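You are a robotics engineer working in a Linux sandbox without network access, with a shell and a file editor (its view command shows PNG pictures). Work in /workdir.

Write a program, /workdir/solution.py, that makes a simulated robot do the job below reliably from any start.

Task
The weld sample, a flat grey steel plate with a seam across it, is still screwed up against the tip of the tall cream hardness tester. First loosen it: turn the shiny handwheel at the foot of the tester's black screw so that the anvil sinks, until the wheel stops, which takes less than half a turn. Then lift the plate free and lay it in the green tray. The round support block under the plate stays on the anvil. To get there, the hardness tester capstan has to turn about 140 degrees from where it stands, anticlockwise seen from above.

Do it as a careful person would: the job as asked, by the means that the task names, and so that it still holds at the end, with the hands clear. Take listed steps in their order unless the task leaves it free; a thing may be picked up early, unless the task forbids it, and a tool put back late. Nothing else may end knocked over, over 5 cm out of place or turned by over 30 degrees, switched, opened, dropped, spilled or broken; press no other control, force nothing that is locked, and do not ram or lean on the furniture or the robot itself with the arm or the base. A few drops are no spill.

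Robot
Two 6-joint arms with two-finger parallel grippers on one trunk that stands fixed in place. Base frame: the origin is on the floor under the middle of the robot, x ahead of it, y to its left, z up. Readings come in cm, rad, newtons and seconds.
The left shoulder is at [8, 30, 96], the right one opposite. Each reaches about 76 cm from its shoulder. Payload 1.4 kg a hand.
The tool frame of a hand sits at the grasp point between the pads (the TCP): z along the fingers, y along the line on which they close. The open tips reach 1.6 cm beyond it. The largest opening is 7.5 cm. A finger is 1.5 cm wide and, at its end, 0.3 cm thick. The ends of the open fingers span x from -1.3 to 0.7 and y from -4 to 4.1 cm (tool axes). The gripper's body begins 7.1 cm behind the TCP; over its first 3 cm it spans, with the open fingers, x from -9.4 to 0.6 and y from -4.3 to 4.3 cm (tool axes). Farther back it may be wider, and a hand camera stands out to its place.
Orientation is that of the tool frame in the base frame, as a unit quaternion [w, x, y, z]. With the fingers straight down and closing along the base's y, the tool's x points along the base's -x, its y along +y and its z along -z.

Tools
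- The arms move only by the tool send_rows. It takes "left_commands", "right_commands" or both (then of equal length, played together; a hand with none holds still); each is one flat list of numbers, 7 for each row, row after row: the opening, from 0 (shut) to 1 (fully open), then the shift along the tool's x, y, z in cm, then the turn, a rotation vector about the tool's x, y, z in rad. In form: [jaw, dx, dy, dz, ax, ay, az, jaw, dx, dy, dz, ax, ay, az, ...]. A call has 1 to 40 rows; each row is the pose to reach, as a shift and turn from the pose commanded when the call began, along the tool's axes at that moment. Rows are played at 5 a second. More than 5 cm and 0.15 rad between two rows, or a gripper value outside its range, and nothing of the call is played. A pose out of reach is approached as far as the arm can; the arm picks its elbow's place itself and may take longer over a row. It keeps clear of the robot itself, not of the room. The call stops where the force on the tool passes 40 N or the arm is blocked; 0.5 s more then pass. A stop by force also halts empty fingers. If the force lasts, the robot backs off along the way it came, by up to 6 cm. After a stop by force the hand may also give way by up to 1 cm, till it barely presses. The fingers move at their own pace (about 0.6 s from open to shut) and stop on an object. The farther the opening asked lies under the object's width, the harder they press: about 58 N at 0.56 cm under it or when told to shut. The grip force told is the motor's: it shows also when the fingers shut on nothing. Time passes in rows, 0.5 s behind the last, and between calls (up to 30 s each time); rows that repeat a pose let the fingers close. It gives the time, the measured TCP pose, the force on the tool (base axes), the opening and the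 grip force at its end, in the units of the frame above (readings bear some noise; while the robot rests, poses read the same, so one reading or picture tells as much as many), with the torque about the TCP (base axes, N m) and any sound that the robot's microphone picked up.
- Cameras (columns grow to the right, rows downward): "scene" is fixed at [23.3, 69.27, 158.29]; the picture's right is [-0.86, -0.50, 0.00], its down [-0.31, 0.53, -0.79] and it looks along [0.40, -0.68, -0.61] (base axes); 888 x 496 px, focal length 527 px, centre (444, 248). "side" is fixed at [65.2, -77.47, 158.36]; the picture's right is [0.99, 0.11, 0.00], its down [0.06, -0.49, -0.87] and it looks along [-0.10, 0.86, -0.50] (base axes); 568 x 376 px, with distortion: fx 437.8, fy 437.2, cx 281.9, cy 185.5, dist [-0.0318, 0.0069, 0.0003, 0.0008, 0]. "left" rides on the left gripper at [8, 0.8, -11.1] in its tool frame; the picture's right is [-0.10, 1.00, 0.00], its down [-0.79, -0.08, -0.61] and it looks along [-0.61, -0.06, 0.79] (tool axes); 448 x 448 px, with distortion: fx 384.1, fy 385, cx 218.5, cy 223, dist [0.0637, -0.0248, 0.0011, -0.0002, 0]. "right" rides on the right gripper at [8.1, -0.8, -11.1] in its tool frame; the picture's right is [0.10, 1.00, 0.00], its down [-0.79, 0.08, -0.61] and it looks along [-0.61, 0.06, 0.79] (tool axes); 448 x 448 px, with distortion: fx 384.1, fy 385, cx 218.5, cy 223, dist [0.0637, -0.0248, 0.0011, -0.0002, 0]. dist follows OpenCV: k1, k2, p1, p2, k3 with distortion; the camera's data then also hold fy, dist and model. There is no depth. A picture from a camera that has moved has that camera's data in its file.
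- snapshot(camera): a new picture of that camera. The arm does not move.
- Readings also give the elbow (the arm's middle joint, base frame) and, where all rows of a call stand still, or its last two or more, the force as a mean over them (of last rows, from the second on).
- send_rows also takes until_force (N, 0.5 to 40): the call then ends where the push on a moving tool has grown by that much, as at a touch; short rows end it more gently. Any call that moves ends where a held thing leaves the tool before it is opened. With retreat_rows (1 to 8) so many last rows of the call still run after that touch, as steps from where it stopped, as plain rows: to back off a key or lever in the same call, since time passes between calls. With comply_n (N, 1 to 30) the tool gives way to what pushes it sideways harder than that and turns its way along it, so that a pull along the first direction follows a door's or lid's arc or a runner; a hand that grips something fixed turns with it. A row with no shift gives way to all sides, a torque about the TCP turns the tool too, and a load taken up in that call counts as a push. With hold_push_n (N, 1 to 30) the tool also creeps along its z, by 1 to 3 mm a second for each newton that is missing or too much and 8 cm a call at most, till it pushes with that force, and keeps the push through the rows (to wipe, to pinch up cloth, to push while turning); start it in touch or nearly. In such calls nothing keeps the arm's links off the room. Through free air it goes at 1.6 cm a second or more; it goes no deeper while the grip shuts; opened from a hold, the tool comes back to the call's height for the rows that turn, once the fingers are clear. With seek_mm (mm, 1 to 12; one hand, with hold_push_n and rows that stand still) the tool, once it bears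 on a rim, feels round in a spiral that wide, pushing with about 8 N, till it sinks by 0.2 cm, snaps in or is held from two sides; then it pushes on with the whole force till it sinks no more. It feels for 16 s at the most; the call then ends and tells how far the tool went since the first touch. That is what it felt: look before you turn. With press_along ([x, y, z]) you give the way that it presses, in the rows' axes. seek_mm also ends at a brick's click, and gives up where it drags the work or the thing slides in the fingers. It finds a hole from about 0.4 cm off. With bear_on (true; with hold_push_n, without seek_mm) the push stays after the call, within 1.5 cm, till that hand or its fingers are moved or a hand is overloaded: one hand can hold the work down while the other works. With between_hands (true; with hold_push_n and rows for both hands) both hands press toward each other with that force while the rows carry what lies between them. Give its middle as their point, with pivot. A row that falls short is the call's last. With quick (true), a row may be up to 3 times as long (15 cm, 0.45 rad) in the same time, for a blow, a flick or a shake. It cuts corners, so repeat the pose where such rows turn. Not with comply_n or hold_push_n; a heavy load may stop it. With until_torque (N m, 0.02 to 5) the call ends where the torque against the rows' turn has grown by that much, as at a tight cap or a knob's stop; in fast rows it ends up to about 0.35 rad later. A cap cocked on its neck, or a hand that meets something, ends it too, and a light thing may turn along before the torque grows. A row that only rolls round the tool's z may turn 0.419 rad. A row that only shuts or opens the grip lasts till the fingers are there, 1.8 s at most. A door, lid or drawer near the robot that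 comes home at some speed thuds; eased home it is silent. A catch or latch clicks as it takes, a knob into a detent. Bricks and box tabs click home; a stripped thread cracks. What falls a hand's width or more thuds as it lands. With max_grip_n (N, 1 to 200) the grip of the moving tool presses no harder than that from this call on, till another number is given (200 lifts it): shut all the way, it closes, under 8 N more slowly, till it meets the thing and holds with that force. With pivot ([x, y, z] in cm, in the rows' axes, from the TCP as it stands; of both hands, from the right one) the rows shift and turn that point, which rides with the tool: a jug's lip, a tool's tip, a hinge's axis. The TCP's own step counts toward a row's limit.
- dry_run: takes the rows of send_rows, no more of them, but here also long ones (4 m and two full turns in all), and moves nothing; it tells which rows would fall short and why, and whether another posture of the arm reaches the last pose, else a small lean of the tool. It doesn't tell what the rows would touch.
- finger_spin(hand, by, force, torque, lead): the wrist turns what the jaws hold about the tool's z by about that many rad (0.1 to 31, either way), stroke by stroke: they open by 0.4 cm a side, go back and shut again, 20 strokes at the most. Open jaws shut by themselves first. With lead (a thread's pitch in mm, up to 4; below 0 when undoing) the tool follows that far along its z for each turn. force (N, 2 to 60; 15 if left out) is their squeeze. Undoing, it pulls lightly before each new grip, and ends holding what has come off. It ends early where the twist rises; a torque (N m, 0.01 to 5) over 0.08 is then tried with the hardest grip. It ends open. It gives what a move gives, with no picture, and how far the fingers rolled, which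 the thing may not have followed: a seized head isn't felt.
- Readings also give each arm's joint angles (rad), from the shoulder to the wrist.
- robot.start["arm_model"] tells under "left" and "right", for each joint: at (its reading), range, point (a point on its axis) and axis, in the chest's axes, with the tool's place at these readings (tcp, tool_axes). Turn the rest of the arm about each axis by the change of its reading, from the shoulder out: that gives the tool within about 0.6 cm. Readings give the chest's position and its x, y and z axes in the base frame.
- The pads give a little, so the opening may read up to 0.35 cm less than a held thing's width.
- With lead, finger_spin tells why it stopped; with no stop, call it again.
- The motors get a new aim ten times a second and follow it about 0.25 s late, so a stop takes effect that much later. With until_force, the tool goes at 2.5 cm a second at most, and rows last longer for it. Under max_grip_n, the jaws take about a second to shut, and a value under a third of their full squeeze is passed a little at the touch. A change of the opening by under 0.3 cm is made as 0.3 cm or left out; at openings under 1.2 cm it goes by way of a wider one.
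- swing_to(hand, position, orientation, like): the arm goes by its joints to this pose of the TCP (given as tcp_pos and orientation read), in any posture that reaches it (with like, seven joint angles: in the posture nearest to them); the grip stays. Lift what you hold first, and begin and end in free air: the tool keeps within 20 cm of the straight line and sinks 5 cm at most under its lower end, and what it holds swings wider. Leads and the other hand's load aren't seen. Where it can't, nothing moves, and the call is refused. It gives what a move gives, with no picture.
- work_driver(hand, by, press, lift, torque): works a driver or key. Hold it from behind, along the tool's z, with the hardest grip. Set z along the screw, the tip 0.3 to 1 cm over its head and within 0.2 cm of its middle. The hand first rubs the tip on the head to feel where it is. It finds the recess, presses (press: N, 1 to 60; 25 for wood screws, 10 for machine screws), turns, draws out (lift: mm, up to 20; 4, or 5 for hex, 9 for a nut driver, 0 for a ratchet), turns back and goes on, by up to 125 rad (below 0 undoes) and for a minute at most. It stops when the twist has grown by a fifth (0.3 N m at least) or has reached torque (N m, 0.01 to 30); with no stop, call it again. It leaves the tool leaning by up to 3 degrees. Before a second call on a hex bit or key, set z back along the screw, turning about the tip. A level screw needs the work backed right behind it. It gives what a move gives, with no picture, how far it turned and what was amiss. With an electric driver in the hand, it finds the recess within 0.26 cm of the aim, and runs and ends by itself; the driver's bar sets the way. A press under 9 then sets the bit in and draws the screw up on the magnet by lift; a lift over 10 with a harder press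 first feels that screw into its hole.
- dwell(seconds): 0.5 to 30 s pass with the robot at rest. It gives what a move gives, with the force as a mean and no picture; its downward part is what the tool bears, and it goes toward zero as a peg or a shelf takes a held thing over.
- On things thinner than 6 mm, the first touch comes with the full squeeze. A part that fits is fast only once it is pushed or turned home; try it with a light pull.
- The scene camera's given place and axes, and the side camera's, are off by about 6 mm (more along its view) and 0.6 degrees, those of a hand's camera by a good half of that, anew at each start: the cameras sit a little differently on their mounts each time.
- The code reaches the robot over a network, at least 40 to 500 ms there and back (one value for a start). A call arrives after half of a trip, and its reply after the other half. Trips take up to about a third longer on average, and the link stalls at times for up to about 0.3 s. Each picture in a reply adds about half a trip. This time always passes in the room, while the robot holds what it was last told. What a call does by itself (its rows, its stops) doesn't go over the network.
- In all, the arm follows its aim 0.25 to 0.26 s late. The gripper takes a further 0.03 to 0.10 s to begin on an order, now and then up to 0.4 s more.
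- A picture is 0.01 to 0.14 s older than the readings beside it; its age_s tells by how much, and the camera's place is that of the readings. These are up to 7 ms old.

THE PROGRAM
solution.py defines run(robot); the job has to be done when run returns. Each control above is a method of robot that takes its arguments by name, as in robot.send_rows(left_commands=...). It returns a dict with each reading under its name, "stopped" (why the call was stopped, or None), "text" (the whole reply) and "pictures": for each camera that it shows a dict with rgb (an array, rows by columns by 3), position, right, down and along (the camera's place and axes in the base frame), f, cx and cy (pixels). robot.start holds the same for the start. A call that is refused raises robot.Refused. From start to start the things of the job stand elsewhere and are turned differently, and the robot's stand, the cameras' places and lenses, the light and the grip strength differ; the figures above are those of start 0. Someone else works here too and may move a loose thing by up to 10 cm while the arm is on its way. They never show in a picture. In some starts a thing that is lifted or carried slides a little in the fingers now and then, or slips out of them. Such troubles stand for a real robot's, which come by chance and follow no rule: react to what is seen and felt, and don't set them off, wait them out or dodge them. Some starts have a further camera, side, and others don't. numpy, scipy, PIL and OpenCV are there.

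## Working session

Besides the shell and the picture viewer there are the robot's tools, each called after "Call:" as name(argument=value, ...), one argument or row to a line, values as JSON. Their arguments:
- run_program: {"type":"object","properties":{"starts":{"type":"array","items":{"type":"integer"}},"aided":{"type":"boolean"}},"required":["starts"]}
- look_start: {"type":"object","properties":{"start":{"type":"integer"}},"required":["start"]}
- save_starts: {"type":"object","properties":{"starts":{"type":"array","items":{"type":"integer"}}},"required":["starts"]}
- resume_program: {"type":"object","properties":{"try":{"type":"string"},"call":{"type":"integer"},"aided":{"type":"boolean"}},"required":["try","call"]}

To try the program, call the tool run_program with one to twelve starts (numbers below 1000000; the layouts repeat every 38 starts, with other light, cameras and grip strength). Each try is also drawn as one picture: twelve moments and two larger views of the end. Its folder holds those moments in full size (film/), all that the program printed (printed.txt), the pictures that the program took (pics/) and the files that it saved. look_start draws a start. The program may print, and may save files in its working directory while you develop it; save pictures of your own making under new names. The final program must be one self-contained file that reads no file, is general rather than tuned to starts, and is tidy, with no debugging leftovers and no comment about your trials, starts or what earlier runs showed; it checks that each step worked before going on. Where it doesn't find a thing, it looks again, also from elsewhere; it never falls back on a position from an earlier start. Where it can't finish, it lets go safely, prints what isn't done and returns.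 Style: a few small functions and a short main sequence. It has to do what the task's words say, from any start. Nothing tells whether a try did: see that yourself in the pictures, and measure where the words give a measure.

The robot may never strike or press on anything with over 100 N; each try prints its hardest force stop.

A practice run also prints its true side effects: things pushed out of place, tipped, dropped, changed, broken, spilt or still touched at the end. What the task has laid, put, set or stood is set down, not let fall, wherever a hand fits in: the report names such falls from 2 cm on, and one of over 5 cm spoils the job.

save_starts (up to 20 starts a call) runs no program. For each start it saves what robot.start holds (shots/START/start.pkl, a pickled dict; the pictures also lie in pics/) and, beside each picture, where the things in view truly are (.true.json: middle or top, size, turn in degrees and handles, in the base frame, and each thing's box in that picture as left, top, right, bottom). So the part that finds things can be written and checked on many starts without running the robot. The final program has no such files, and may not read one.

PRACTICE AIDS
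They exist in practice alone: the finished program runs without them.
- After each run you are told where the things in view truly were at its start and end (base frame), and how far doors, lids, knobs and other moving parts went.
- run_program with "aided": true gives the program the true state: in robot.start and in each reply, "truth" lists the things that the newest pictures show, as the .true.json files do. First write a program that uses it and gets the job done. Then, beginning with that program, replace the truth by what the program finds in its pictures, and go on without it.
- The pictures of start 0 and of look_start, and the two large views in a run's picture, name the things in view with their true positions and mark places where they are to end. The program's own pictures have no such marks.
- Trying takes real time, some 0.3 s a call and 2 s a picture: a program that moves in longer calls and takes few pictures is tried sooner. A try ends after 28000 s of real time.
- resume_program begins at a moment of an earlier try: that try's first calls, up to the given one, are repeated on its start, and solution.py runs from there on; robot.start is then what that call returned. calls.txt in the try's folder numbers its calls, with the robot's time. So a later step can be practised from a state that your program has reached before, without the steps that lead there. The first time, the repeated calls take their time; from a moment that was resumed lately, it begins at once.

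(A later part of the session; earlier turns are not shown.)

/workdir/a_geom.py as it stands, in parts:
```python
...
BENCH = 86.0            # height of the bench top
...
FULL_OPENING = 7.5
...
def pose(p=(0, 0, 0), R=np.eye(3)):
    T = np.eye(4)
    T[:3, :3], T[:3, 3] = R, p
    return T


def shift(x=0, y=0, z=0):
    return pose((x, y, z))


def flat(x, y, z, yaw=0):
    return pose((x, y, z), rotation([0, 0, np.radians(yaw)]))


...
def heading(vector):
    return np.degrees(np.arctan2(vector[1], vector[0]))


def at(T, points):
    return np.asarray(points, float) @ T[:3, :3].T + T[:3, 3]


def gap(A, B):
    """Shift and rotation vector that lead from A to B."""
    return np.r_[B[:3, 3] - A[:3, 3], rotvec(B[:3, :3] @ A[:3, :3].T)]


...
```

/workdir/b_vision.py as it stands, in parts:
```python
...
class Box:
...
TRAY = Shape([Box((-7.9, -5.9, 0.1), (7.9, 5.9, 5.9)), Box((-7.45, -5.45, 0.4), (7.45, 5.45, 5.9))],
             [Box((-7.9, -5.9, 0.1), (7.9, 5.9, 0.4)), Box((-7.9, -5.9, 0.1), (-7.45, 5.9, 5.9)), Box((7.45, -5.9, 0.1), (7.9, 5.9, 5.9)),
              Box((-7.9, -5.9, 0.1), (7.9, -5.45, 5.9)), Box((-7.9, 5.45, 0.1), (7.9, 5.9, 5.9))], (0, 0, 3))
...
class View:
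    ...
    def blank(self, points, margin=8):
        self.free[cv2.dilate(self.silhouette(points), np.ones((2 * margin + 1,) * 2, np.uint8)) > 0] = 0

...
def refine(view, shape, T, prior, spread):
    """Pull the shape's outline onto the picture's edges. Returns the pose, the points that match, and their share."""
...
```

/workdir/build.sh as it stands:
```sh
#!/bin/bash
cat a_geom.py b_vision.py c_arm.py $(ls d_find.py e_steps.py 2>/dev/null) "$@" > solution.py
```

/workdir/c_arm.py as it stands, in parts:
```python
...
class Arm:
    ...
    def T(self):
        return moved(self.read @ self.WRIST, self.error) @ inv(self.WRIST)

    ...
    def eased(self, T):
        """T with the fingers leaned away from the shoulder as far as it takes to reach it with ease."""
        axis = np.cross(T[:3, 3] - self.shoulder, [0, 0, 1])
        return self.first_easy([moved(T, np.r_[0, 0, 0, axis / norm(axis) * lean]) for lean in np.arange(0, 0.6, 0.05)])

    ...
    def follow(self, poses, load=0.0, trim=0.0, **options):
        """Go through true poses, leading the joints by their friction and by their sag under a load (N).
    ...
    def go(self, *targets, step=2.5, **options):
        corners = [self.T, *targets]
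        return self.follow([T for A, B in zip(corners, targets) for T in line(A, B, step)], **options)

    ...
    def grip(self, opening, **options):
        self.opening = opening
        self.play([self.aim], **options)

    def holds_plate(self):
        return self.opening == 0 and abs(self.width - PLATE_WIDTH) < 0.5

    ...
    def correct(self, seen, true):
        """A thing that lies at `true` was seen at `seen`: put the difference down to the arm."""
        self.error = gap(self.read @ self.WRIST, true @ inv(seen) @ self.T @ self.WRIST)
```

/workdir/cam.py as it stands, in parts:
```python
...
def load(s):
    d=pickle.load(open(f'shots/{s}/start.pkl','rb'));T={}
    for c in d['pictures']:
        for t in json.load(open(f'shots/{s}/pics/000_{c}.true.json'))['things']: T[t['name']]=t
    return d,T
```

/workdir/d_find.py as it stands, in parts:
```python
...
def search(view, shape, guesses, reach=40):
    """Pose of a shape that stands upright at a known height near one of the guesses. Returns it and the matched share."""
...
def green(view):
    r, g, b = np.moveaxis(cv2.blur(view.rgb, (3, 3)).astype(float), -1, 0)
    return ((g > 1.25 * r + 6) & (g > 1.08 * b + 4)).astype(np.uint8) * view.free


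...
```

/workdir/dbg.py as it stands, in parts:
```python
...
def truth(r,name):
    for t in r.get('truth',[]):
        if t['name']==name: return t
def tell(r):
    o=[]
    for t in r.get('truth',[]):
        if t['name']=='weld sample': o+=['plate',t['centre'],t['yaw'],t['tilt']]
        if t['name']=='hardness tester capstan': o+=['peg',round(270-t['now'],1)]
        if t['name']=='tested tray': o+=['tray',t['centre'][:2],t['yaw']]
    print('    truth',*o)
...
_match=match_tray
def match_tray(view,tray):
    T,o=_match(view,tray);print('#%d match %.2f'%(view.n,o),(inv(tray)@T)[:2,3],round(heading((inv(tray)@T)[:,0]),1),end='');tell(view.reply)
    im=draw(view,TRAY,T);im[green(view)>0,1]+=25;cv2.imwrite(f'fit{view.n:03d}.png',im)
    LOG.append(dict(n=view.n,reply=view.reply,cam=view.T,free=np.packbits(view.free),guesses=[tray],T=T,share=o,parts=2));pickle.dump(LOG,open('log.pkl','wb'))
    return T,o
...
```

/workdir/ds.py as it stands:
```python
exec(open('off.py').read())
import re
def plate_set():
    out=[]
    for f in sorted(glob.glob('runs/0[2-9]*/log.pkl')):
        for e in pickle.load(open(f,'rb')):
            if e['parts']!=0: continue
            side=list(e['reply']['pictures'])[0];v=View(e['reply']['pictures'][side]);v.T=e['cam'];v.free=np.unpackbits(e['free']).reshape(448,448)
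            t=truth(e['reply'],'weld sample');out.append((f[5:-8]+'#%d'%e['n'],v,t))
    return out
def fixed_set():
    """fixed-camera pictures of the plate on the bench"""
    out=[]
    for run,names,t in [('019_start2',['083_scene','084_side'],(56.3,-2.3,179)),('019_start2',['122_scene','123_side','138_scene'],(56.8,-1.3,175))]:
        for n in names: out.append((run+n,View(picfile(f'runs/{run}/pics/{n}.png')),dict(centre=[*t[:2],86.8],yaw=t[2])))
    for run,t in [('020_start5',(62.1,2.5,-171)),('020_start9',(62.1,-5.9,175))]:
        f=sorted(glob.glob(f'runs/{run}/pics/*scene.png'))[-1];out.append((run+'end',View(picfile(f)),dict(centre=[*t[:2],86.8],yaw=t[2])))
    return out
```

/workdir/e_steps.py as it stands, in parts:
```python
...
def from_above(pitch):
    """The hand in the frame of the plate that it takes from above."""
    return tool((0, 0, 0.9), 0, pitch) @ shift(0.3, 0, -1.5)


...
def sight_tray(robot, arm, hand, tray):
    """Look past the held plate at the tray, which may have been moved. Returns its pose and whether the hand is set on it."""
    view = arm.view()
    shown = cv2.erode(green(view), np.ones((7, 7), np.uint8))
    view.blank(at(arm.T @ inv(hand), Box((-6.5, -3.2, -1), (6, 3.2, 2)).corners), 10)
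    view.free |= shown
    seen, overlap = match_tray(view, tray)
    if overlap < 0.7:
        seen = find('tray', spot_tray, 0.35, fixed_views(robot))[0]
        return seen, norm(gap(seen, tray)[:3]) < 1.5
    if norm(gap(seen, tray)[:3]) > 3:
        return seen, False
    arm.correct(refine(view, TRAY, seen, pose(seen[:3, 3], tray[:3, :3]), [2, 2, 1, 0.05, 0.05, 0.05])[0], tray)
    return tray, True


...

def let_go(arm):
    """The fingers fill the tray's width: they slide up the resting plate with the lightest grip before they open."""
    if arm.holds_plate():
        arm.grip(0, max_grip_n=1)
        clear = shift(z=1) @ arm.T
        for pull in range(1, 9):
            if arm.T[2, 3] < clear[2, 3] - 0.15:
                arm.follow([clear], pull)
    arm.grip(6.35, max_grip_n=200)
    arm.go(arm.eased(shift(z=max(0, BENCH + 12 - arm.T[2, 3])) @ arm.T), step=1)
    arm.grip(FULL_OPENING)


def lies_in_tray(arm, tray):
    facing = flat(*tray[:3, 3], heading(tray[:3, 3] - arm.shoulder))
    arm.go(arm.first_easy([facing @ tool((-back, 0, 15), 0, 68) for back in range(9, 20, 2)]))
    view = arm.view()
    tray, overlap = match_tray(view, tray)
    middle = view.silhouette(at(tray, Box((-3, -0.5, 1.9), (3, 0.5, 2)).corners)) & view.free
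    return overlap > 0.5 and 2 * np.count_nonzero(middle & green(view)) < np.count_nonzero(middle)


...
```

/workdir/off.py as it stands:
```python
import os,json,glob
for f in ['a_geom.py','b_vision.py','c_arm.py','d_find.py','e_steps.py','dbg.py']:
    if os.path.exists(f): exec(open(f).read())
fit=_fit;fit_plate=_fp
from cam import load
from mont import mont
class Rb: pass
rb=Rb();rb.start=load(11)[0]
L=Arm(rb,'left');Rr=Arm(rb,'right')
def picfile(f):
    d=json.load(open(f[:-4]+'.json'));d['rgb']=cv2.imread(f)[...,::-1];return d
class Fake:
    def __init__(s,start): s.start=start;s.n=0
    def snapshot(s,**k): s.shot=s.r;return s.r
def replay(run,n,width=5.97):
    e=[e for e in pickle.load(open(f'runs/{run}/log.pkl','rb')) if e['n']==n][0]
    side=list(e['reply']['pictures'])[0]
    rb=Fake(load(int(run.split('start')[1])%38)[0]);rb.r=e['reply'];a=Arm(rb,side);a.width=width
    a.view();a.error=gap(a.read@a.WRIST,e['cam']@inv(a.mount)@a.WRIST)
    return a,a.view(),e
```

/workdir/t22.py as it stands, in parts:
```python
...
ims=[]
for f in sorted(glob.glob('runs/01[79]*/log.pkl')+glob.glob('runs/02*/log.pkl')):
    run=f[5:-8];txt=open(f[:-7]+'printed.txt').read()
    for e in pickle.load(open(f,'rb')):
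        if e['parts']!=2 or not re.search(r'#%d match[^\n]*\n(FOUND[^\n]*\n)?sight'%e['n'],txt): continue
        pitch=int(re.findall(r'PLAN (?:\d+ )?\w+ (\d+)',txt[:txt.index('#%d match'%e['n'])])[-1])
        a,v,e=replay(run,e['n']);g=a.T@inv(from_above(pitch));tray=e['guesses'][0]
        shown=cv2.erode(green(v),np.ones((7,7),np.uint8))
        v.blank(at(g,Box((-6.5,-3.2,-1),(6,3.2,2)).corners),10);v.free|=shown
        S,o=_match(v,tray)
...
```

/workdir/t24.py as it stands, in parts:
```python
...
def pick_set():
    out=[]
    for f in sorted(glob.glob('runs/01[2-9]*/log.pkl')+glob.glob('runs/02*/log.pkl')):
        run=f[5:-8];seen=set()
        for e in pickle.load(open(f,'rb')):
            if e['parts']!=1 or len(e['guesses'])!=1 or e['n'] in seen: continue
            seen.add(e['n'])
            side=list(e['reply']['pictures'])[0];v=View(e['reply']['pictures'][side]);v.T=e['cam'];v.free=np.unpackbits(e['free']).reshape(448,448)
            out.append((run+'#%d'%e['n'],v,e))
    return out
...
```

View /workdir/m.png

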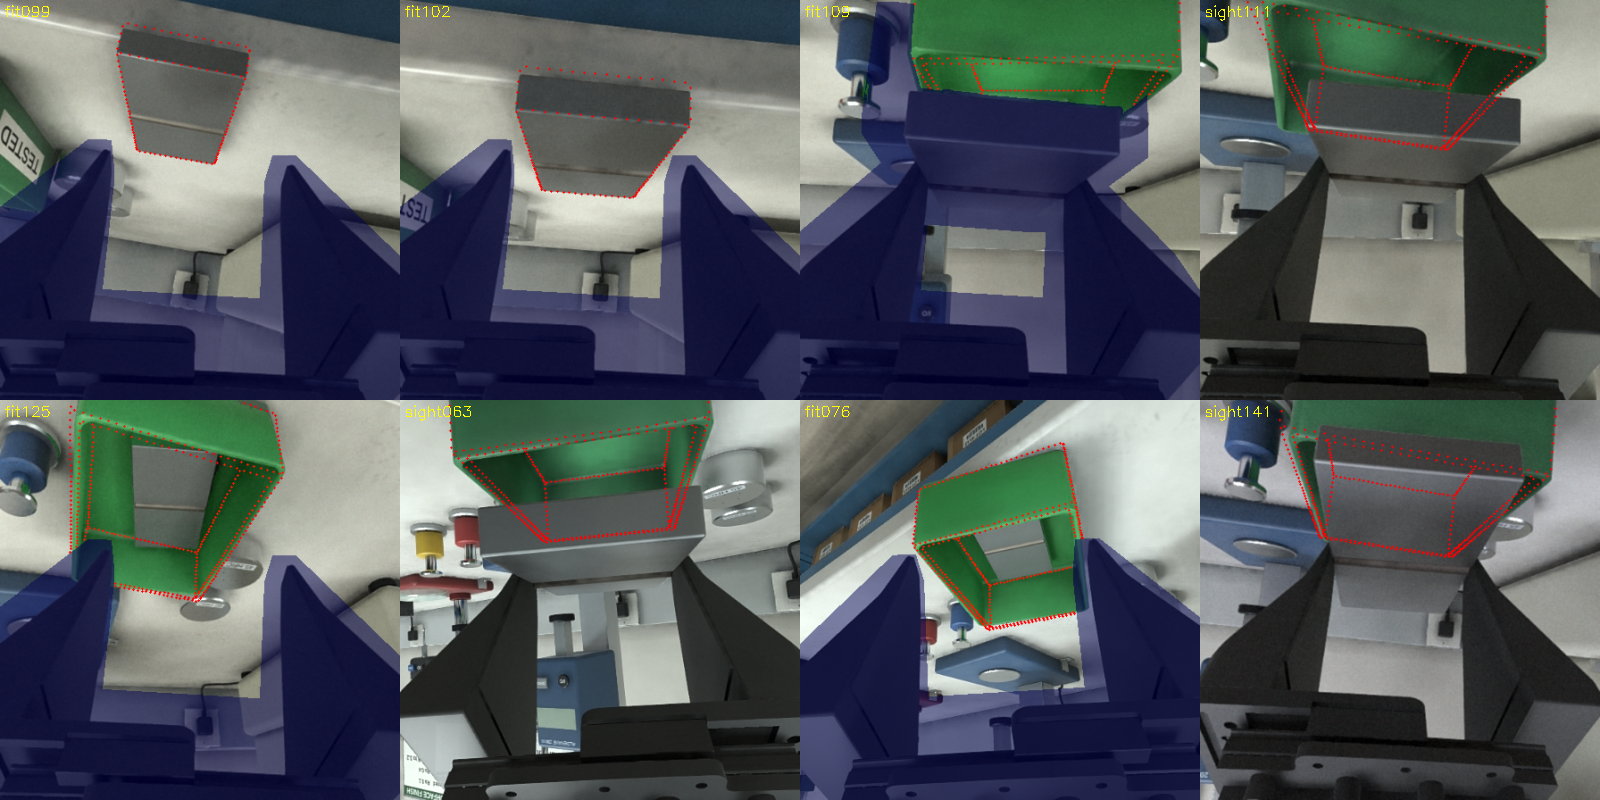

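```bash
cd /workdir && cat > t29.py <<'EOF'
exec(open('ds.py').read())
E=[]
for f in sorted(glob.glob('runs/01[79]*/log.pkl')+glob.glob('runs/02*/log.pkl')):
    run=f[5:-8];txt=open(f[:-7]+'printed.txt').read()
    for e in pickle.load(open(f,'rb')):
        if e['parts']!=2 or not re.search(r'#%d match[^\n]*\n(FOUND[^\n]*\n)?sight'%e['n'],txt): continue
        pitch=int(re.findall(r'PLAN (?:\d+ )?\w+ (\d+)',txt[:txt.index('#%d match'%e['n'])])[-1])
        a,v,e=replay(run,e['n']);g=a.T@inv(from_above(pitch));tray=e['guesses'][0]
        t=truth(e['reply'],'weld sample');tt=truth(e['reply'],'tested tray')
        if not(t and tt): continue
        shown=cv2.erode(green(v),np.ones((7,7),np.uint8))
        v.blank(at(g,Box((-6.5,-3.2,-1),(6,3.2,2)).corners),10);v.free|=shown
        S,o=_match(v,tray);K=pose(S[:3,3],tray[:3,:3]);sp=[2,2,1,.05,.05,.05]
        def err(T):
            rel=(inv(T)@g);true=at(inv(flat(*tt['centre'][:2],BENCH,heading(T[:,0])+(tt['yaw']-heading(T[:,0])+90)%180-90)),np.array(t['centre'])-[0,0,.8])
            return np.r_[(rel[:3,3]-true),(heading(rel[:,1])-90-(t['yaw']-tt['yaw'])+90)%180-90]
        A=refine(v,TRAY,S,K,sp);B=refine(v,TRAY,K,K,sp);C=fit(v,TRAY,[K],20)
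        D=max(A,B,key=lambda r:r[1])
        E.append([err(x[0]) for x in (A,B,D,C)])
        print(run[1:].replace('start',''),e['n'],round(heading((inv(tray)@S)[:,0])),*['%s %.2f'%(err(x[0])[1:],x[-1]) for x in (A,B,C)])
E=np.array(E);print(np.sqrt((E**2).mean(0))*10);print(np.abs(E).max(0))
EOF
python t29.py | sed 's/  */ /g'; for d in runs/02[012]_*; do echo $d $(grep -A1 -B3 'grip 6.35' $d/printed.txt | grep -oE 'grip 6.35 [0-9.]+' | tr '\n' ' ') ; done | sed 's/grip 6.35//g;s/runs.//' | paste - - - -
```

```text
17_39 80 -9 [-0.1 -0.4 0.5] 0.47 [-0.6 -0.1 -0.5] 0.48 [-0.2 -0.4 -0.2] 0.58
17_39 82 -1 [-0.6 -0.4 1.7] 0.42 [-0.2 -0.4 3.6] 0.20 [-0.6 -0.3 -0.2] 0.58
17_48 56 -4 [-0.3 -0.3 -0.6] 0.51 [ 0.3 -0.1 0.2] 0.46 [-0.5 -0.1 -1.2] 0.63
17_50 46 8 [-0.1 0.5 -0.8] 0.66 [-0.7 0.6 0.9] 0.50 [-0.2 0.4 1.9] 0.58
17_51 71 11 [-0.1 0.4 -1.2] 0.33 [-1.2 0.4 0.4] 0.34 [0. 0.7 1.5] 0.43
19_0 65 5 [-0.2 0.6 -0.3] 0.47 [-0.6 0.2 2. ] 0.56 [-0.6 0.2 1.7] 0.66
19_0 67 1 [-2.3 0.8 12.9] 0.24 [-2.3 0.8 12.9] 0.24 [-2.3 0.5 7.1] 0.97
19_0 69 1 [-0.9 0.5 11.2] 0.16 [-0.9 0.5 11.1] 0.15 [-2.2 1.5 6.8] 0.29
19_3 104 -5 [0.3 0.5 0.9] 0.40 [ 0.5 0.2 -0.8] 0.54 [0.4 0.5 0.1] 0.51
19_39 64 14 [-0.9 0.6 -2.8] 0.32 [-1.7 0.1 0.5] 0.25 [-0.7 0.2 -0.4] 0.57
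19_50 83 -3 [-0.1 0.6 0.6] 0.56 [ 0.4 0.5 -0.8] 0.36 [ 1.1 1.5 -0.8] 0.46
19_50 85 -1 [0.1 0.3 0.4] 0.51 [0. 0.3 0.6] 0.50 [ 0. 0.8 -1. ] 0.60
19_51 86 -2 [-0.1 0.1 0.8] 0.54 [0.2 0.1 0.1] 0.48 [0.1 0.2 0.4] 0.46
20_10 104 0 [ 0.1 0.2 -2.6] 0.61 [ 0.1 0.2 -2.6] 0.61 [-0.1 0.7 -1.6] 0.62
20_11 66 9 [ 0.8 0.3 -7.1] 0.17 [ 0.6 0.1 -5.9] 0.48 [ 0.8 0.3 -4.9] 0.47
20_2 143 0 [ 0.1 1.3 -0.8] 0.50 [ 0.1 1.3 -0.8] 0.50 [0.4 1.1 0.1] 0.47
20_6 85 4 [ 0.1 -0.6 -1. ] 0.40 [-0.3 -0.8 0.6] 0.52 [-0.3 -0.8 0.7] 0.51
20_7 67 -1 [0.8 0.2 2. ] 0.21 [0.7 0.2 1.4] 0.16 [ 1.2 0.9 -0.5] 0.44
20_7 69 -5 [0.1 0.2 1.9] 0.45 [ 0.4 -0.1 1.9] 0.35 [ 2.4 -0.7 3.8] 0.23
20_8 63 0 [ 0.7 -0.3 -0.5] 0.35 [ 0.7 -0.3 -0.5] 0.35 [ 0.7 -0.2 0.1] 0.50
20_9 143 -4 [-0.5 1. 1.9] 0.40 [ 0.3 0.9 -1.6] 0.46 [-0.4 1.1 0.5] 0.55
20_9 145 0 [-0.1 0.9 -3.9] 0.00 [-0.1 0.9 -3.9] 0.00 [-0.2 1.2 -3.5] 0.66
20_9 148 -6 [-0.3 0.9 1. ] 0.31 [ 0.2 0.7 -1.7] 0.35 [ 0.6 2.2 -1.5] 0.40
20_9 150 1 [-0.3 1.1 -1.8] 0.58 [-0.3 1.2 -2.1] 0.50 [-0.5 1.4 -0.4] 0.74
21_12 119 -5 [-0.1 0.2 0.9] 0.44 [-0.1 0.2 0.5] 0.62 [-0.2 0.4 -0.6] 0.59
21_13 101 2 [-0.1 -0. 0.3] 0.40 [-0.5 -0.1 1.5] 0.40 [0.9 0.8 0.3] 0.41
21_13 103 0 [ 0.1 -0.2 -0.4] 0.35 [ 0.1 -0.2 -0.4] 0.35 [ 0.1 0.1 -1. ] 0.48
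21_15 64 2 [ 0.6 0.4 -1.4] 0.54 [ 0.6 0.4 -1.4] 0.54 [ 0.6 0.4 -1.5] 0.55
21_5 63 -9 [-0.4 0.1 2.4] 0.32 [ 0.5 -0. -1.1] 0.43 [-0.1 0.1 -2.7] 0.64
21_9 67 16 [-0.9 0.5 -0.3] 0.47 [-2. 0.9 1.6] 0.14 [-0.9 1.3 0.8] 0.57
22_0 63 4 [-0.2 0.5 0.5] 0.34 [-0.7 0.1 1.2] 0.62 [-0.7 0.1 1.2] 0.62
22_14 109 11 [-0.4 0.3 -3.5] 0.25 [-1.4 0.6 -1.4] 0.41 [-0.4 -0.1 -0.4] 0.50
22_14 111 -1 [ 0.4 0.4 -11.4] 0.18 [ 0.4 0.4 -11.3] 0.18 [ 1.3 1.7 -6.2] 0.28
22_16 139 -1 [ 0.2 1.3 -2.3] 0.38 [ 0.2 1.3 -2.3] 0.37 [ 0.6 1.8 -1.3] 0.47
22_16 141 -5 [-0.1 0.9 -0.4] 0.51 [ 0. 0.9 -1.9] 0.69 [-0.3 1.1 -1.3] 0.77
22_17 62 -8 [ 0.5 -0. 0.3] 0.49 [ 1.6 -0. -1.7] 0.35 [ 0.5 0.4 -2.6] 0.50
22_18 67 -4 [-0.2 -0.2 1.7] 0.40 [-0. -0.4 0.9] 0.55 [-0.2 0.4 2.3] 0.39
22_19 62 5 [0. 0.3 0.9] 0.70 [-0.3 -0.1 0. ] 0.39 [0. 0.3 0.6] 0.73
22_3 94 -1 [ 0.1 0. -0.2] 0.38 [ 0.3 -0.1 -0.4] 0.39 [ 0.2 0.4 -0.9] 0.51
22_4 93 0 [ 0.3 0.5 -0.2] 0.42 [ 0.3 0.5 -0.2] 0.42 [1.2 2.5 1.4] 0.51
[[ 6.2 5.5 5.7 37.3]
 [ 6.9 7.8 5.6 36.6]
 [ 7. 6.1 5.5 36.5]
 [10.1 8.5 9.6 24.3]]
[[ 1.4 2.3 1.3 12.9]
 [ 1.3 2.3 1.3 12.9]
 [ 1.4 2.3 1.3 12.9]
 [ 3.1 2.4 2.5 7.1]]
020_start10  6.4  6.4	020_start11  6.38	020_start2  6.4  6.38  6.31  6.4	020_start5  6.4  6.35
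020_start6  6.4	020_start7  6.4	020_start8  6.4	020_start9  6.41  6.37  6.37  6.34
021_start12  6.4  6.4  6.4	021_start13  6.39  6.39	021_start14  6.4  6.35  6.4  6.4  6.4  6.4  6.4	021_start15  6.4
021_start5  6.4	021_start9  6.41	022_start0  6.17	022_start14  6.32  6.35
022_start16  6.4  6.37  6.3  6.3	022_start17  6.4	022_start18  6.4	022_start19  6.39
022_start3  6.35  6.39	022_start4  6.41  6.41		
```

```bash
cd /workdir && python - <<'EOF'
s=open('e_steps.py').read()
s=s.replace("""    if norm(gap(seen, tray)[:3]) > 3:
        return seen, False
    arm.correct(refine(view, TRAY, seen, pose(seen[:3, 3], tray[:3, :3]), [2, 2, 1, 0.05, 0.05, 0.05])[0], tray)
    return tray, True
""","""    arm.correct(refine(view, TRAY, seen, pose(seen[:3, 3], tray[:3, :3]), [2, 2, 1, 0.05, 0.05, 0.05])[0], tray)
    return tray, norm(gap(seen, tray)[:3]) < 2.5
""")
a=s.index("def let_go(arm):");b=s.index("def lies_in_tray")
s=s[:a]+'''def slide_up(arm):
    """Draw the fingers 1 cm up the resting plate, with a grip too light to lift it."""
    arm.grip(0, max_grip_n=1)
    clear = shift(z=1) @ arm.T
    for pull in range(1, 9):
        if arm.holds_plate() and arm.T[2, 3] < clear[2, 3] - 0.15:
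            arm.follow([clear], pull)


def let_go(arm):
    """The fingers fill the tray's width: they slide up till they have room to open a little, and open fully above it."""
    for _ in range(3):
        if arm.width < 6.27:
            slide_up(arm)
            arm.grip(6.35, max_grip_n=200)
    arm.go(arm.eased(shift(z=max(0, BENCH + 12 - arm.T[2, 3])) @ arm.T), step=1)
    arm.grip(FULL_OPENING)


'''+s[b:]
open('e_steps.py','w').write(s)
EOF
./build.sh dbg.py && python -c "import solution"
```

```text
(no output)
```

Call:
run_program(
  starts=[0,38,40,41,42,44,45,46],
  aided=true,
)

```text
start 0: the program ran to its end; ended at 236 s after 115 calls; force stops 1, the hardest at 40 N; side effects: none; picture: runs/023_start0/film.png
truly, at the start (base frame, cm): hardness tester capstan middle [79.1, 20.1, 100.2], turned to 140.4 degrees (shut 0.0, open 1260.0); weld sample middle [77.0, 20.0, 119.2], turned -180.0 degrees; tested tray inside top [59.8, -6.0, 86.4], turned -23.0 degrees; spring plunger middle [65.8, -33.0, 87.8], turned -90.0 degrees; yellow plunger pin middle [65.8, -33.0, 90.4], slid to -0.0 (shut 0.0, open 1.8); spring plunger middle [65.8, -26.0, 87.8], turned -90.0 degrees; red plunger pin middle [65.8, -26.0, 90.4], slid to -0.0 (shut 0.0, open 1.8); spring plunger middle [65.8, -19.0, 87.8], turned -90.0 degrees; blue plunger pin middle [65.8, -19.0, 90.4], slid to -0.0 (shut 0.0, open 1.8); tested tray middle [59.8, -6.0, 89.0], turned -23.0 degrees; rubber test block middle [61.2, -57.0, 87.2], turned -90.0 degrees; rubber test block middle [61.2, -64.5, 87.2], turned -90.0 degrees; hardness tester anvil middle [79.2, 20.0, 108.3], slid to 0.39 (shut 0.0, open 3.5)
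truly, at the end (base frame, cm): hardness tester capstan middle [79.2, 19.9, 100.2], turned to -0.0 degrees (shut 0.0, open 1260.0); weld sample middle [60.5, -6.0, 87.2], turned 156.0 degrees; tested tray inside top [59.8, -5.8, 86.4], turned -24.0 degrees; yellow plunger pin middle [65.8, -33.0, 90.4], slid to -0.0 (shut 0.0, open 1.8); spring plunger middle [65.8, -33.0, 87.8], turned -90.0 degrees; red plunger pin middle [65.8, -26.0, 90.4], slid to -0.0 (shut 0.0, open 1.8); spring plunger middle [65.8, -26.0, 87.8], turned -90.0 degrees; rubber test block middle [61.2, -57.0, 87.2], turned -90.0 degrees; blue plunger pin middle [65.8, -19.0, 90.4], slid to -0.0 (shut 0.0, open 1.8); spring plunger middle [65.8, -19.0, 87.8], turned -90.0 degrees; rubber test block middle [61.2, -64.5, 87.2], turned -90.0 degrees; tested tray middle [59.8, -5.8, 89.0], turned -24.0 degrees
truly, parts that move: hardness tester capstan turns from 0 (shut) to 1260 (open) degrees: 140.4 at the start, -0 to 140.4 on the way, -0 at the end; yellow plunger pin slides from 0 (shut) to 18 (open) mm: -0 at the start, -0 to -0 on the way, -0 at the end; red plunger pin slides from 0 (shut) to 18 (open) mm: -0 at the start, -0 to -0 on the way, -0 at the end; blue plunger pin slides from 0 (shut) to 18 (open) mm: -0 at the start, -0 to -0 on the way, -0 at the end; hardness tester anvil slides from 0 (shut) to 35 (open) mm: 3.9 at the start, -0 to 3.9 on the way, -0 at the end; hardness tester indenter slides from 0 (shut) to 6 (open) mm: -0 at the start, -0 to -0 on the way, -0 at the end; hardness tester power button slides from 0 (shut) to 3 (open) mm: -0 at the start, -0 to -0 on the way, -0 at the end; hardness tester start button slides from 0 (shut) to 3 (open) mm: -0 at the start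, -0 to -0 on the way, -0 at the end

start 38: the program ran to its end; ended at 153 s after 83 calls; force stops 0; side effects: none; picture: runs/023_start38/film.png
truly, at the start (base frame, cm): hardness tester capstan middle [79.1, 20.1, 100.2], turned to 140.4 degrees (shut 0.0, open 1260.0); weld sample middle [77.0, 20.0, 119.2], turned -180.0 degrees; tested tray inside top [59.8, -6.0, 86.4], turned -23.0 degrees; spring plunger middle [65.8, -33.0, 87.8], turned -90.0 degrees; yellow plunger pin middle [65.8, -33.0, 90.4], slid to -0.0 (shut 0.0, open 1.8); spring plunger middle [65.8, -26.0, 87.8], turned -90.0 degrees; red plunger pin middle [65.8, -26.0, 90.4], slid to -0.0 (shut 0.0, open 1.8); spring plunger middle [65.8, -19.0, 87.8], turned -90.0 degrees; blue plunger pin middle [65.8, -19.0, 90.4], slid to -0.0 (shut 0.0, open 1.8); tested tray middle [59.8, -6.0, 89.0], turned -23.0 degrees; rubber test block middle [61.2, -57.0, 87.2], turned -90.0 degrees; rubber test block middle [61.2, -64.5, 87.2], turned -90.0 degrees; hardness tester anvil middle [79.2, 20.0, 108.3], slid to 0.39 (shut 0.0, open 3.5)
truly, at the end (base frame, cm): hardness tester capstan middle [79.2, 19.9, 100.2], turned to 0.1 degrees (shut 0.0, open 1260.0); weld sample middle [59.9, -5.7, 87.2], turned 155.0 degrees; tested tray inside top [60.0, -5.7, 86.4], turned -25.0 degrees; yellow plunger pin middle [65.8, -33.0, 90.4], slid to -0.0 (shut 0.0, open 1.8); spring plunger middle [65.8, -33.0, 87.8], turned -90.0 degrees; red plunger pin middle [65.8, -26.0, 90.4], slid to -0.0 (shut 0.0, open 1.8); spring plunger middle [65.8, -26.0, 87.8], turned -90.0 degrees; rubber test block middle [61.2, -57.0, 87.2], turned -90.0 degrees; blue plunger pin middle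 [65.8, -19.0, 90.4], slid to -0.0 (shut 0.0, open 1.8); spring plunger middle [65.8, -19.0, 87.8], turned -90.0 degrees; rubber test block middle [61.2, -64.5, 87.2], turned -90.0 degrees; tested tray middle [60.0, -5.7, 89.0], turned -25.0 degrees
truly, parts that move: hardness tester capstan turns from 0 (shut) to 1260 (open) degrees: 140.4 at the start, -0 to 140.4 on the way, 0.1 at the end; yellow plunger pin slides from 0 (shut) to 18 (open) mm: -0 at the start, -0 to -0 on the way, -0 at the end; red plunger pin slides from 0 (shut) to 18 (open) mm: -0 at the start, -0 to -0 on the way, -0 at the end; blue plunger pin slides from 0 (shut) to 18 (open) mm: -0 at the start, -0 to -0 on the way, -0 at the end; hardness tester anvil slides from 0 (shut) to 35 (open) mm: 3.9 at the start, -0 to 3.9 on the way, 0 at the end; hardness tester indenter slides from 0 (shut) to 6 (open) mm: -0 at the start, -0 to -0 on the way, -0 at the end; hardness tester power button slides from 0 (shut) to 3 (open) mm: -0 at the start, -0 to -0 on the way, -0 at the end; hardness tester start button slides from 0 (shut) to 3 (open) mm: -0 at the start, -0 to -0 on the way, -0 at the end

start 40: the program ran to its end; ended at 166 s after 81 calls; force stops 0; side effects: none; picture: runs/023_start40/film.png
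truly, at the start (base frame, cm): hardness tester capstan middle [74.1, 5.1, 100.2], turned to 140.4 degrees (shut 0.0, open 1260.0); weld sample middle [72.0, 5.0, 119.2], turned -180.0 degrees; tested tray inside top [56.9, -36.8, 86.4], turned 179.0 degrees; tested tray middle [56.9, -36.8, 89.0], turned 179.0 degrees; spring plunger middle [56.2, -46.6, 87.8], turned -90.0 degrees; blue plunger pin middle [56.2, -46.6, 90.4], slid to -0.0 (shut 0.0, open 1.8); hardness test block middle [64.7, -27.6, 87.5], turned -90.0 degrees; spring plunger middle [56.2, -53.6, 87.8], turned -90.0 degrees; red plunger pin middle [56.2, -53.6, 90.4], slid to -0.0 (shut 0.0, open 1.8); hardness test block middle [73.2, -27.6, 87.5], turned -90.0 degrees; spring plunger middle [56.2, -60.6, 87.8], turned -90.0 degrees; yellow plunger pin middle [56.2, -60.6, 90.4], slid to -0.0 (shut 0.0, open 1.8); spring tester power button middle [78.4, -42.8, 107.5], slid to -0.0 (shut 0.0, open 0.3)
truly, at the end (base frame, cm): hardness tester capstan middle [74.2, 4.9, 100.2], turned to -0.0 degrees (shut 0.0, open 1260.0); weld sample middle [57.2, -35.9, 87.2], turned 179.0 degrees; tested tray inside top [56.8, -36.3, 86.4], turned 177.0 degrees; tested tray middle [56.8, -36.3, 89.0], turned 177.0 degrees; blue plunger pin middle [56.2, -46.6, 90.4], slid to -0.0 (shut 0.0, open 1.8); spring plunger middle [56.2, -46.6, 87.8], turned -90.0 degrees; red plunger pin middle [56.2, -53.6, 90.4], slid to -0.0 (shut 0.0, open 1.8); spring plunger middle [56.2, -53.6, 87.8], turned -90.0 degrees; yellow plunger pin middle [56.2, -60.6, 90.4], slid to -0.0 (shut 0.0, open 1.8); hardness test block middle [64.7, -27.6, 87.5], turned -90.0 degrees; spring plunger middle [56.2, -60.6, 87.8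], turned -90.0 degrees; hardness test block middle [73.2, -27.6, 87.5], turned -90.0 degrees; rubber test block middle [56.2, -72.0, 87.2], turned -90.0 degrees
truly, parts that move: hardness tester capstan turns from 0 (shut) to 1260 (open) degrees: 140.4 at the start, -0 to 140.4 on the way, -0 at the end; blue plunger pin slides from 0 (shut) to 18 (open) mm: -0 at the start, -0 to -0 on the way, -0 at the end; red plunger pin slides from 0 (shut) to 18 (open) mm: -0 at the start, -0 to -0 on the way, -0 at the end; yellow plunger pin slides from 0 (shut) to 18 (open) mm: -0 at the start, -0 to -0 on the way, -0 at the end; spring tester power button slides from 0 (shut) to 3 (open) mm: -0 at the start, -0 to -0 on the way, -0 at the end; hardness tester anvil slides from 0 (shut) to 35 (open) mm: 3.9 at the start, -0 to 3.9 on the way, -0 at the end; hardness tester power button slides from 0 (shut) to 3 (open) mm: -0 at the start, -0 to -0 on the way, -0 at the end; hardness tester start button slides from 0 (shut) to 3 (open) mm: -0 at the start, -0 to -0 on the way, -0 at the end

start 41: the program ran to its end; ended at 154 s after 82 calls; force stops 1, the hardest at 40 N; side effects: none; picture: runs/023_start41/film.png
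truly, at the start (base frame, cm): hardness tester capstan middle [74.1, 25.1, 100.2], turned to 140.4 degrees (shut 0.0, open 1260.0); weld sample middle [72.0, 25.0, 119.2], turned -180.0 degrees; tested tray inside top [56.9, -19.6, 86.4], turned 179.0 degrees; spring plunger middle [56.2, -29.4, 87.8], turned -90.0 degrees; blue plunger pin middle [56.2, -29.4, 90.4], slid to -0.0 (shut 0.0, open 1.8); spring plunger middle [56.2, -36.4, 87.8], turned -90.0 degrees; red plunger pin middle [56.2, -36.4, 90.4], slid to -0.0 (shut 0.0, open 1.8); tested tray middle [56.9, -19.6, 89.0], turned 179.0 degrees; spring plunger middle [56.2, -43.4, 87.8], turned -90.0 degrees; yellow plunger pin middle [56.2, -43.4, 90.4], slid to -0.0 (shut 0.0, open 1.8); rubber test block middle [56.2, -52.0, 87.2], turned -90.0 degrees; hardness test block middle [64.7, -10.4, 87.5], turned -90.0 degrees; hardness test block middle [73.2, -10.4, 87.5], turned -90.0 degrees; hardness tester anvil middle [74.2, 25.0, 108.3], slid to 0.39 (shut 0.0, open 3.5); spring tester zero button middle [78.4, -27.0, 107.8], slid to -0.0 (shut 0.0, open 0.3); spring tester power button middle [78.4, -22.8, 107.5], slid to -0.0 (shut 0.0, open 0.3)
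truly, at the end (base frame, cm): hardness tester capstan middle [74.2, 24.9, 100.2], turned to -0.0 degrees (shut 0.0, open 1260.0); weld sample middle [57.0, -20.5, 87.2], turned -178.0 degrees; tested tray inside top [56.7, -20.1, 86.4], turned -180.0 degrees; red plunger pin middle [56.2, -36.4, 90.4], slid to -0.0 (shut 0.0, open 1.8); blue plunger pin middle [56.2, -29.4, 90.4], slid to -0.0 (shut 0.0, open 1.8); yellow plunger pin middle [56.2, -43.4, 90.4], slid to -0.0 (shut 0.0, open 1.8); spring plunger middle [56.2, -36.4, 87.8], turned -90.0 degrees; spring plunger middle [56.2, -29.4, 87.8], turned -90.0 degrees; spring plunger middle [56.2, -43.4, 87.8], turned -90.0 degrees; tested tray middle [56.7, -20.1, 89.0], turned -180.0 degrees; rubber test block middle [56.2, -52.0, 87.2], turned -90.0 degrees; rubber test block middle [56.2, -59.5, 87.2], turned -90.0 degrees; rubber test block middle [56.2, -67.0, 87.2], turned -90.0 degrees; hardness tester anvil middle [74.2, 25.0, 107.9], slid to -0.0 (shut 0.0, open 3.5); hardness test block middle [64.7, -10.4, 87.5], turned -90.0 degrees; hardness test block middle [74.2, 25.0, 116.5], turned 180.0 degrees
truly, parts that move: hardness tester capstan turns from 0 (shut) to 1260 (open) degrees: 140.4 at the start, -0 to 140.4 on the way, -0 at the end; blue plunger pin slides from 0 (shut) to 18 (open) mm: -0 at the start, -0 to -0 on the way, -0 at the end; red plunger pin slides from 0 (shut) to 18 (open) mm: -0 at the start, -0 to -0 on the way, -0 at the end; yellow plunger pin slides from 0 (shut) to 18 (open) mm: -0 at the start, -0 to -0 on the way, -0 at the end; hardness tester anvil slides from 0 (shut) to 35 (open) mm: 3.9 at the start, -0 to 3.9 on the way, -0 at the end; spring tester zero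 button slides from 0 (shut) to 3 (open) mm: -0 at the start, -0 to -0 on the way, -0 at the end; spring tester power button slides from 0 (shut) to 3 (open) mm: -0 at the start, -0 to -0 on the way, -0 at the end; hardness tester indenter slides from 0 (shut) to 6 (open) mm: -0 at the start, -0 to -0 on the way, -0 at the end

start 42: the program ran to its end; ended at 159 s after 85 calls; force stops 0; side effects: none; picture: runs/023_start42/film.png
truly, at the start (base frame, cm): hardness tester capstan middle [74.1, 5.1, 100.2], turned to 140.4 degrees (shut 0.0, open 1260.0); weld sample middle [72.0, 5.0, 119.2], turned -180.0 degrees; tested tray inside top [51.9, -28.0, 86.4], turned -78.0 degrees; tested tray middle [51.9, -28.0, 89.0], turned -78.0 degrees; spring plunger middle [56.2, -47.4, 87.8], turned -90.0 degrees; blue plunger pin middle [56.2, -47.4, 90.4], slid to -0.0 (shut 0.0, open 1.8); hardness test block middle [64.7, -28.4, 87.5], turned -90.0 degrees; spring plunger middle [56.2, -54.4, 87.8], turned -90.0 degrees; red plunger pin middle [56.2, -54.4, 90.4], slid to -0.0 (shut 0.0, open 1.8); spring plunger middle [56.2, -61.4, 87.8], turned -90.0 degrees; yellow plunger pin middle [56.2, -61.4, 90.4], slid to -0.0 (shut 0.0, open 1.8); hardness test block middle [73.2, -28.4, 87.5], turned -90.0 degrees
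truly, at the end (base frame, cm): hardness tester capstan middle [74.2, 4.9, 100.2], turned to -0.0 degrees (shut 0.0, open 1260.0); weld sample middle [52.1, -26.2, 87.2], turned 98.0 degrees; tested tray inside top [52.3, -27.7, 86.4], turned -81.0 degrees; tested tray middle [52.3, -27.7, 89.0], turned -81.0 degrees; blue plunger pin middle [56.2, -47.4, 90.4], slid to -0.0 (shut 0.0, open 1.8); spring plunger middle [56.2, -47.4, 87.8], turned -90.0 degrees; red plunger pin middle [56.2, -54.4, 90.4], slid to -0.0 (shut 0.0, open 1.8); spring plunger middle [56.2, -54.4, 87.8], turned -90.0 degrees; yellow plunger pin middle [56.2, -61.4, 90.4], slid to -0.0 (shut 0.0, open 1.8); spring plunger middle [56.2, -61.4, 87.8], turned -90.0 degrees; hardness test block middle [64.7, -28.4, 87.5], turned -90.0 degrees
truly, parts that move: hardness tester capstan turns from 0 (shut) to 1260 (open) degrees: 140.4 at the start, -0 to 140.4 on the way, -0 at the end; blue plunger pin slides from 0 (shut) to 18 (open) mm: -0 at the start, -0 to -0 on the way, -0 at the end; red plunger pin slides from 0 (shut) to 18 (open) mm: -0 at the start, -0 to -0 on the way, -0 at the end; yellow plunger pin slides from 0 (shut) to 18 (open) mm: -0 at the start, -0 to -0 on the way, -0 at the end; hardness tester anvil slides from 0 (shut) to 35 (open) mm: 3.9 at the start, -0 to 3.9 on the way, -0 at the end; hardness tester power button slides from 0 (shut) to 3 (open) mm: -0 at the start, -0 to -0 on the way, -0 at the end; hardness tester start button slides from 0 (shut) to 3 (open) mm: -0 at the start, -0 to -0 on the way, -0 at the end; hardness tester indenter slides from 0 (shut) to 6 (open) mm: -0 at the start, -0 to -0 on the way, -0 at the end

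start 44: the program ran to its end; ended at 191 s after 103 calls; force stops 0; side effects: none; picture: runs/023_start44/film.png
truly, at the start (base frame, cm): hardness tester capstan middle [74.1, 5.1, 100.2], turned to 140.4 degrees (shut 0.0, open 1260.0); weld sample middle [72.0, 5.0, 119.2], turned -180.0 degrees; tested tray inside top [56.9, -35.3, 86.4], turned 179.0 degrees; tested tray middle [56.9, -35.3, 89.0], turned 179.0 degrees; spring plunger middle [56.2, -45.1, 87.8], turned -90.0 degrees; blue plunger pin middle [56.2, -45.1, 90.4], slid to -0.0 (shut 0.0, open 1.8); hardness test block middle [64.7, -26.1, 87.5], turned -90.0 degrees; spring plunger middle [56.2, -52.1, 87.8], turned -90.0 degrees; red plunger pin middle [56.2, -52.1, 90.4], slid to -0.0 (shut 0.0, open 1.8); spring plunger middle [56.2, -59.1, 87.8], turned -90.0 degrees; yellow plunger pin middle [56.2, -59.1, 90.4], slid to -0.0 (shut 0.0, open 1.8); hardness test block middle [73.2, -26.1, 87.5], turned -90.0 degrees; spring tester power button middle [78.4, -42.8, 107.5], slid to -0.0 (shut 0.0, open 0.3)
truly, at the end (base frame, cm): hardness tester capstan middle [74.2, 4.9, 100.2], turned to -0.0 degrees (shut 0.0, open 1260.0); weld sample middle [57.3, -36.0, 87.2], turned 180.0 degrees; tested tray inside top [56.8, -35.7, 86.4], turned -179.0 degrees; blue plunger pin middle [56.2, -45.1, 90.4], slid to -0.0 (shut 0.0, open 1.8); tested tray middle [56.8, -35.7, 89.0], turned -179.0 degrees; spring plunger middle [56.2, -45.1, 87.8], turned -90.0 degrees; red plunger pin middle [56.2, -52.1, 90.4], slid to -0.0 (shut 0.0, open 1.8); spring plunger middle [56.2, -52.1, 87.8], turned -90.0 degrees; yellow plunger pin middle [56.2, -59.1, 90.4], slid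 to -0.0 (shut 0.0, open 1.8); spring plunger middle [56.2, -59.1, 87.8], turned -90.0 degrees; hardness test block middle [64.7, -26.1, 87.5], turned -90.0 degrees; hardness test block middle [73.2, -26.1, 87.5], turned -90.0 degrees; rubber test block middle [56.2, -72.0, 87.2], turned -90.0 degrees
truly, parts that move: hardness tester capstan turns from 0 (shut) to 1260 (open) degrees: 140.4 at the start, -0 to 140.4 on the way, -0 at the end; blue plunger pin slides from 0 (shut) to 18 (open) mm: -0 at the start, -0 to -0 on the way, -0 at the end; red plunger pin slides from 0 (shut) to 18 (open) mm: -0 at the start, -0 to -0 on the way, -0 at the end; yellow plunger pin slides from 0 (shut) to 18 (open) mm: -0 at the start, -0 to -0 on the way, -0 at the end; spring tester power button slides from 0 (shut) to 3 (open) mm: -0 at the start, -0 to -0 on the way, -0 at the end; hardness tester anvil slides from 0 (shut) to 35 (open) mm: 3.9 at the start, -0 to 3.9 on the way, -0 at the end; hardness tester indenter slides from 0 (shut) to 6 (open) mm: -0 at the start, -0 to -0 on the way, -0 at the end; hardness tester power button slides from 0 (shut) to 3 (open) mm: -0 at the start, -0 to -0 on the way, -0 at the end

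start 45: the program ran to its end; ended at 163 s after 81 calls; force stops 1, the hardest at 40 N; side effects: none; picture: runs/023_start45/film.png
truly, at the start (base frame, cm): hardness tester capstan middle [74.1, 5.1, 100.2], turned to 140.4 degrees (shut 0.0, open 1260.0); weld sample middle [72.0, 5.0, 119.2], turned -180.0 degrees; tested tray inside top [56.9, -31.8, 86.4], turned 179.0 degrees; tested tray middle [56.9, -31.8, 89.0], turned 179.0 degrees; spring plunger middle [56.2, -41.6, 87.8], turned -90.0 degrees; blue plunger pin middle [56.2, -41.6, 90.4], slid to -0.0 (shut 0.0, open 1.8); spring plunger middle [56.2, -48.6, 87.8], turned -90.0 degrees; red plunger pin middle [56.2, -48.6, 90.4], slid to -0.0 (shut 0.0, open 1.8); hardness test block middle [64.7, -22.6, 87.5], turned -90.0 degrees; spring plunger middle [56.2, -55.6, 87.8], turned -90.0 degrees; yellow plunger pin middle [56.2, -55.6, 90.4], slid to -0.0 (shut 0.0, open 1.8); hardness test block middle [73.2, -22.6, 87.5], turned -90.0 degrees; spring tester power button middle [78.4, -42.8, 107.5], slid to -0.0 (shut 0.0, open 0.3)
truly, at the end (base frame, cm): hardness tester capstan middle [74.2, 4.9, 100.2], turned to -0.0 degrees (shut 0.0, open 1260.0); weld sample middle [57.2, -32.1, 87.2], turned 178.0 degrees; tested tray inside top [56.9, -31.9, 86.4], turned 179.0 degrees; blue plunger pin middle [56.2, -41.6, 90.4], slid to -0.0 (shut 0.0, open 1.8); tested tray middle [56.9, -31.9, 89.0], turned 179.0 degrees; spring plunger middle [56.2, -41.6, 87.8], turned -90.0 degrees; red plunger pin middle [56.2, -48.6, 90.4], slid to -0.0 (shut 0.0, open 1.8); spring plunger middle [56.2, -48.6, 87.8], turned -90.0 degrees; yellow plunger pin middle [56.2,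 -55.6, 90.4], slid to -0.0 (shut 0.0, open 1.8); spring plunger middle [56.2, -55.6, 87.8], turned -90.0 degrees; hardness test block middle [64.7, -22.6, 87.5], turned -90.0 degrees; hardness test block middle [73.2, -22.6, 87.5], turned -90.0 degrees
truly, parts that move: hardness tester capstan turns from 0 (shut) to 1260 (open) degrees: 140.4 at the start, -0 to 140.4 on the way, -0 at the end; blue plunger pin slides from 0 (shut) to 18 (open) mm: -0 at the start, -0 to -0 on the way, -0 at the end; red plunger pin slides from 0 (shut) to 18 (open) mm: -0 at the start, -0 to -0 on the way, -0 at the end; yellow plunger pin slides from 0 (shut) to 18 (open) mm: -0 at the start, -0 to -0 on the way, -0 at the end; spring tester power button slides from 0 (shut) to 3 (open) mm: -0 at the start, -0 to -0 on the way, -0 at the end; hardness tester anvil slides from 0 (shut) to 35 (open) mm: 3.9 at the start, -0 to 3.9 on the way, -0 at the end; hardness tester indenter slides from 0 (shut) to 6 (open) mm: -0 at the start, -0 to -0 on the way, -0 at the end; hardness tester power button slides from 0 (shut) to 3 (open) mm: -0 at the start, -0 to -0 on the way, -0 at the end

start 46: the program ran to its end; ended at 157 s after 84 calls; force stops 1, the hardest at 40 N; side effects: none; picture: runs/023_start46/film.png
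truly, at the start (base frame, cm): hardness tester capstan middle [74.1, 15.1, 100.2], turned to 140.4 degrees (shut 0.0, open 1260.0); weld sample middle [72.0, 15.0, 119.2], turned -180.0 degrees; tested tray inside top [56.9, -19.6, 86.4], turned 179.0 degrees; spring plunger middle [56.2, -29.4, 87.8], turned -90.0 degrees; blue plunger pin middle [56.2, -29.4, 90.4], slid to -0.0 (shut 0.0, open 1.8); spring plunger middle [56.2, -36.4, 87.8], turned -90.0 degrees; red plunger pin middle [56.2, -36.4, 90.4], slid to -0.0 (shut 0.0, open 1.8); tested tray middle [56.9, -19.6, 89.0], turned 179.0 degrees; spring plunger middle [56.2, -43.4, 87.8], turned -90.0 degrees; yellow plunger pin middle [56.2, -43.4, 90.4], slid to -0.0 (shut 0.0, open 1.8); hardness test block middle [64.7, -10.4, 87.5], turned -90.0 degrees; rubber test block middle [56.2, -62.0, 87.2], turned -90.0 degrees; hardness test block middle [73.2, -10.4, 87.5], turned -90.0 degrees; hardness tester anvil middle [74.2, 15.0, 108.3], slid to 0.39 (shut 0.0, open 3.5); spring tester power button middle [78.4, -32.8, 107.5], slid to -0.0 (shut 0.0, open 0.3); spring tester zero button middle [78.4, -37.0, 107.8], slid to -0.0 (shut 0.0, open 0.3)
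truly, at the end (base frame, cm): hardness tester capstan middle [74.2, 14.9, 100.2], turned to -0.0 degrees (shut 0.0, open 1260.0); weld sample middle [57.6, -18.9, 87.2], turned 175.0 degrees; tested tray inside top [56.9, -19.5, 86.4], turned 178.0 degrees; red plunger pin middle [56.2, -36.4, 90.4], slid to -0.0 (shut 0.0, open 1.8); yellow plunger pin middle [56.2, -43.4, 90.4], slid to -0.0 (shut 0.0, open 1.8); blue plunger pin middle [56.2, -29.4, 90.4], slid to -0.0 (shut 0.0, open 1.8); spring plunger middle [56.2, -36.4, 87.8], turned -90.0 degrees; spring plunger middle [56.2, -43.4, 87.8], turned -90.0 degrees; spring plunger middle [56.2, -29.4, 87.8], turned -90.0 degrees; tested tray middle [56.9, -19.5, 89.0], turned 178.0 degrees; rubber test block middle [56.2, -62.0, 87.2], turned -90.0 degrees; rubber test block middle [56.2, -69.5, 87.2], turned -90.0 degrees; hardness test block middle [64.7, -10.4, 87.5], turned -90.0 degrees
truly, parts that move: hardness tester capstan turns from 0 (shut) to 1260 (open) degrees: 140.4 at the start, -0 to 140.4 on the way, -0 at the end; blue plunger pin slides from 0 (shut) to 18 (open) mm: -0 at the start, -0 to -0 on the way, -0 at the end; red plunger pin slides from 0 (shut) to 18 (open) mm: -0 at the start, -0 to -0 on the way, -0 at the end; yellow plunger pin slides from 0 (shut) to 18 (open) mm: -0 at the start, -0 to -0 on the way, -0 at the end; hardness tester anvil slides from 0 (shut) to 35 (open) mm: 3.9 at the start, -0 to 3.9 on the way, -0 at the end; spring tester power button slides from 0 (shut) to 3 (open) mm: -0 at the start, -0 to -0 on the way, -0 at the end; spring tester zero button slides from 0 (shut) to 3 (open) mm: -0 at the start, -0 to -0 on the way, -0 at the end; hardness tester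 indenter slides from 0 (shut) to 6 (open) mm: -0 at the start, -0 to -0 on the way, -0 at the end
```

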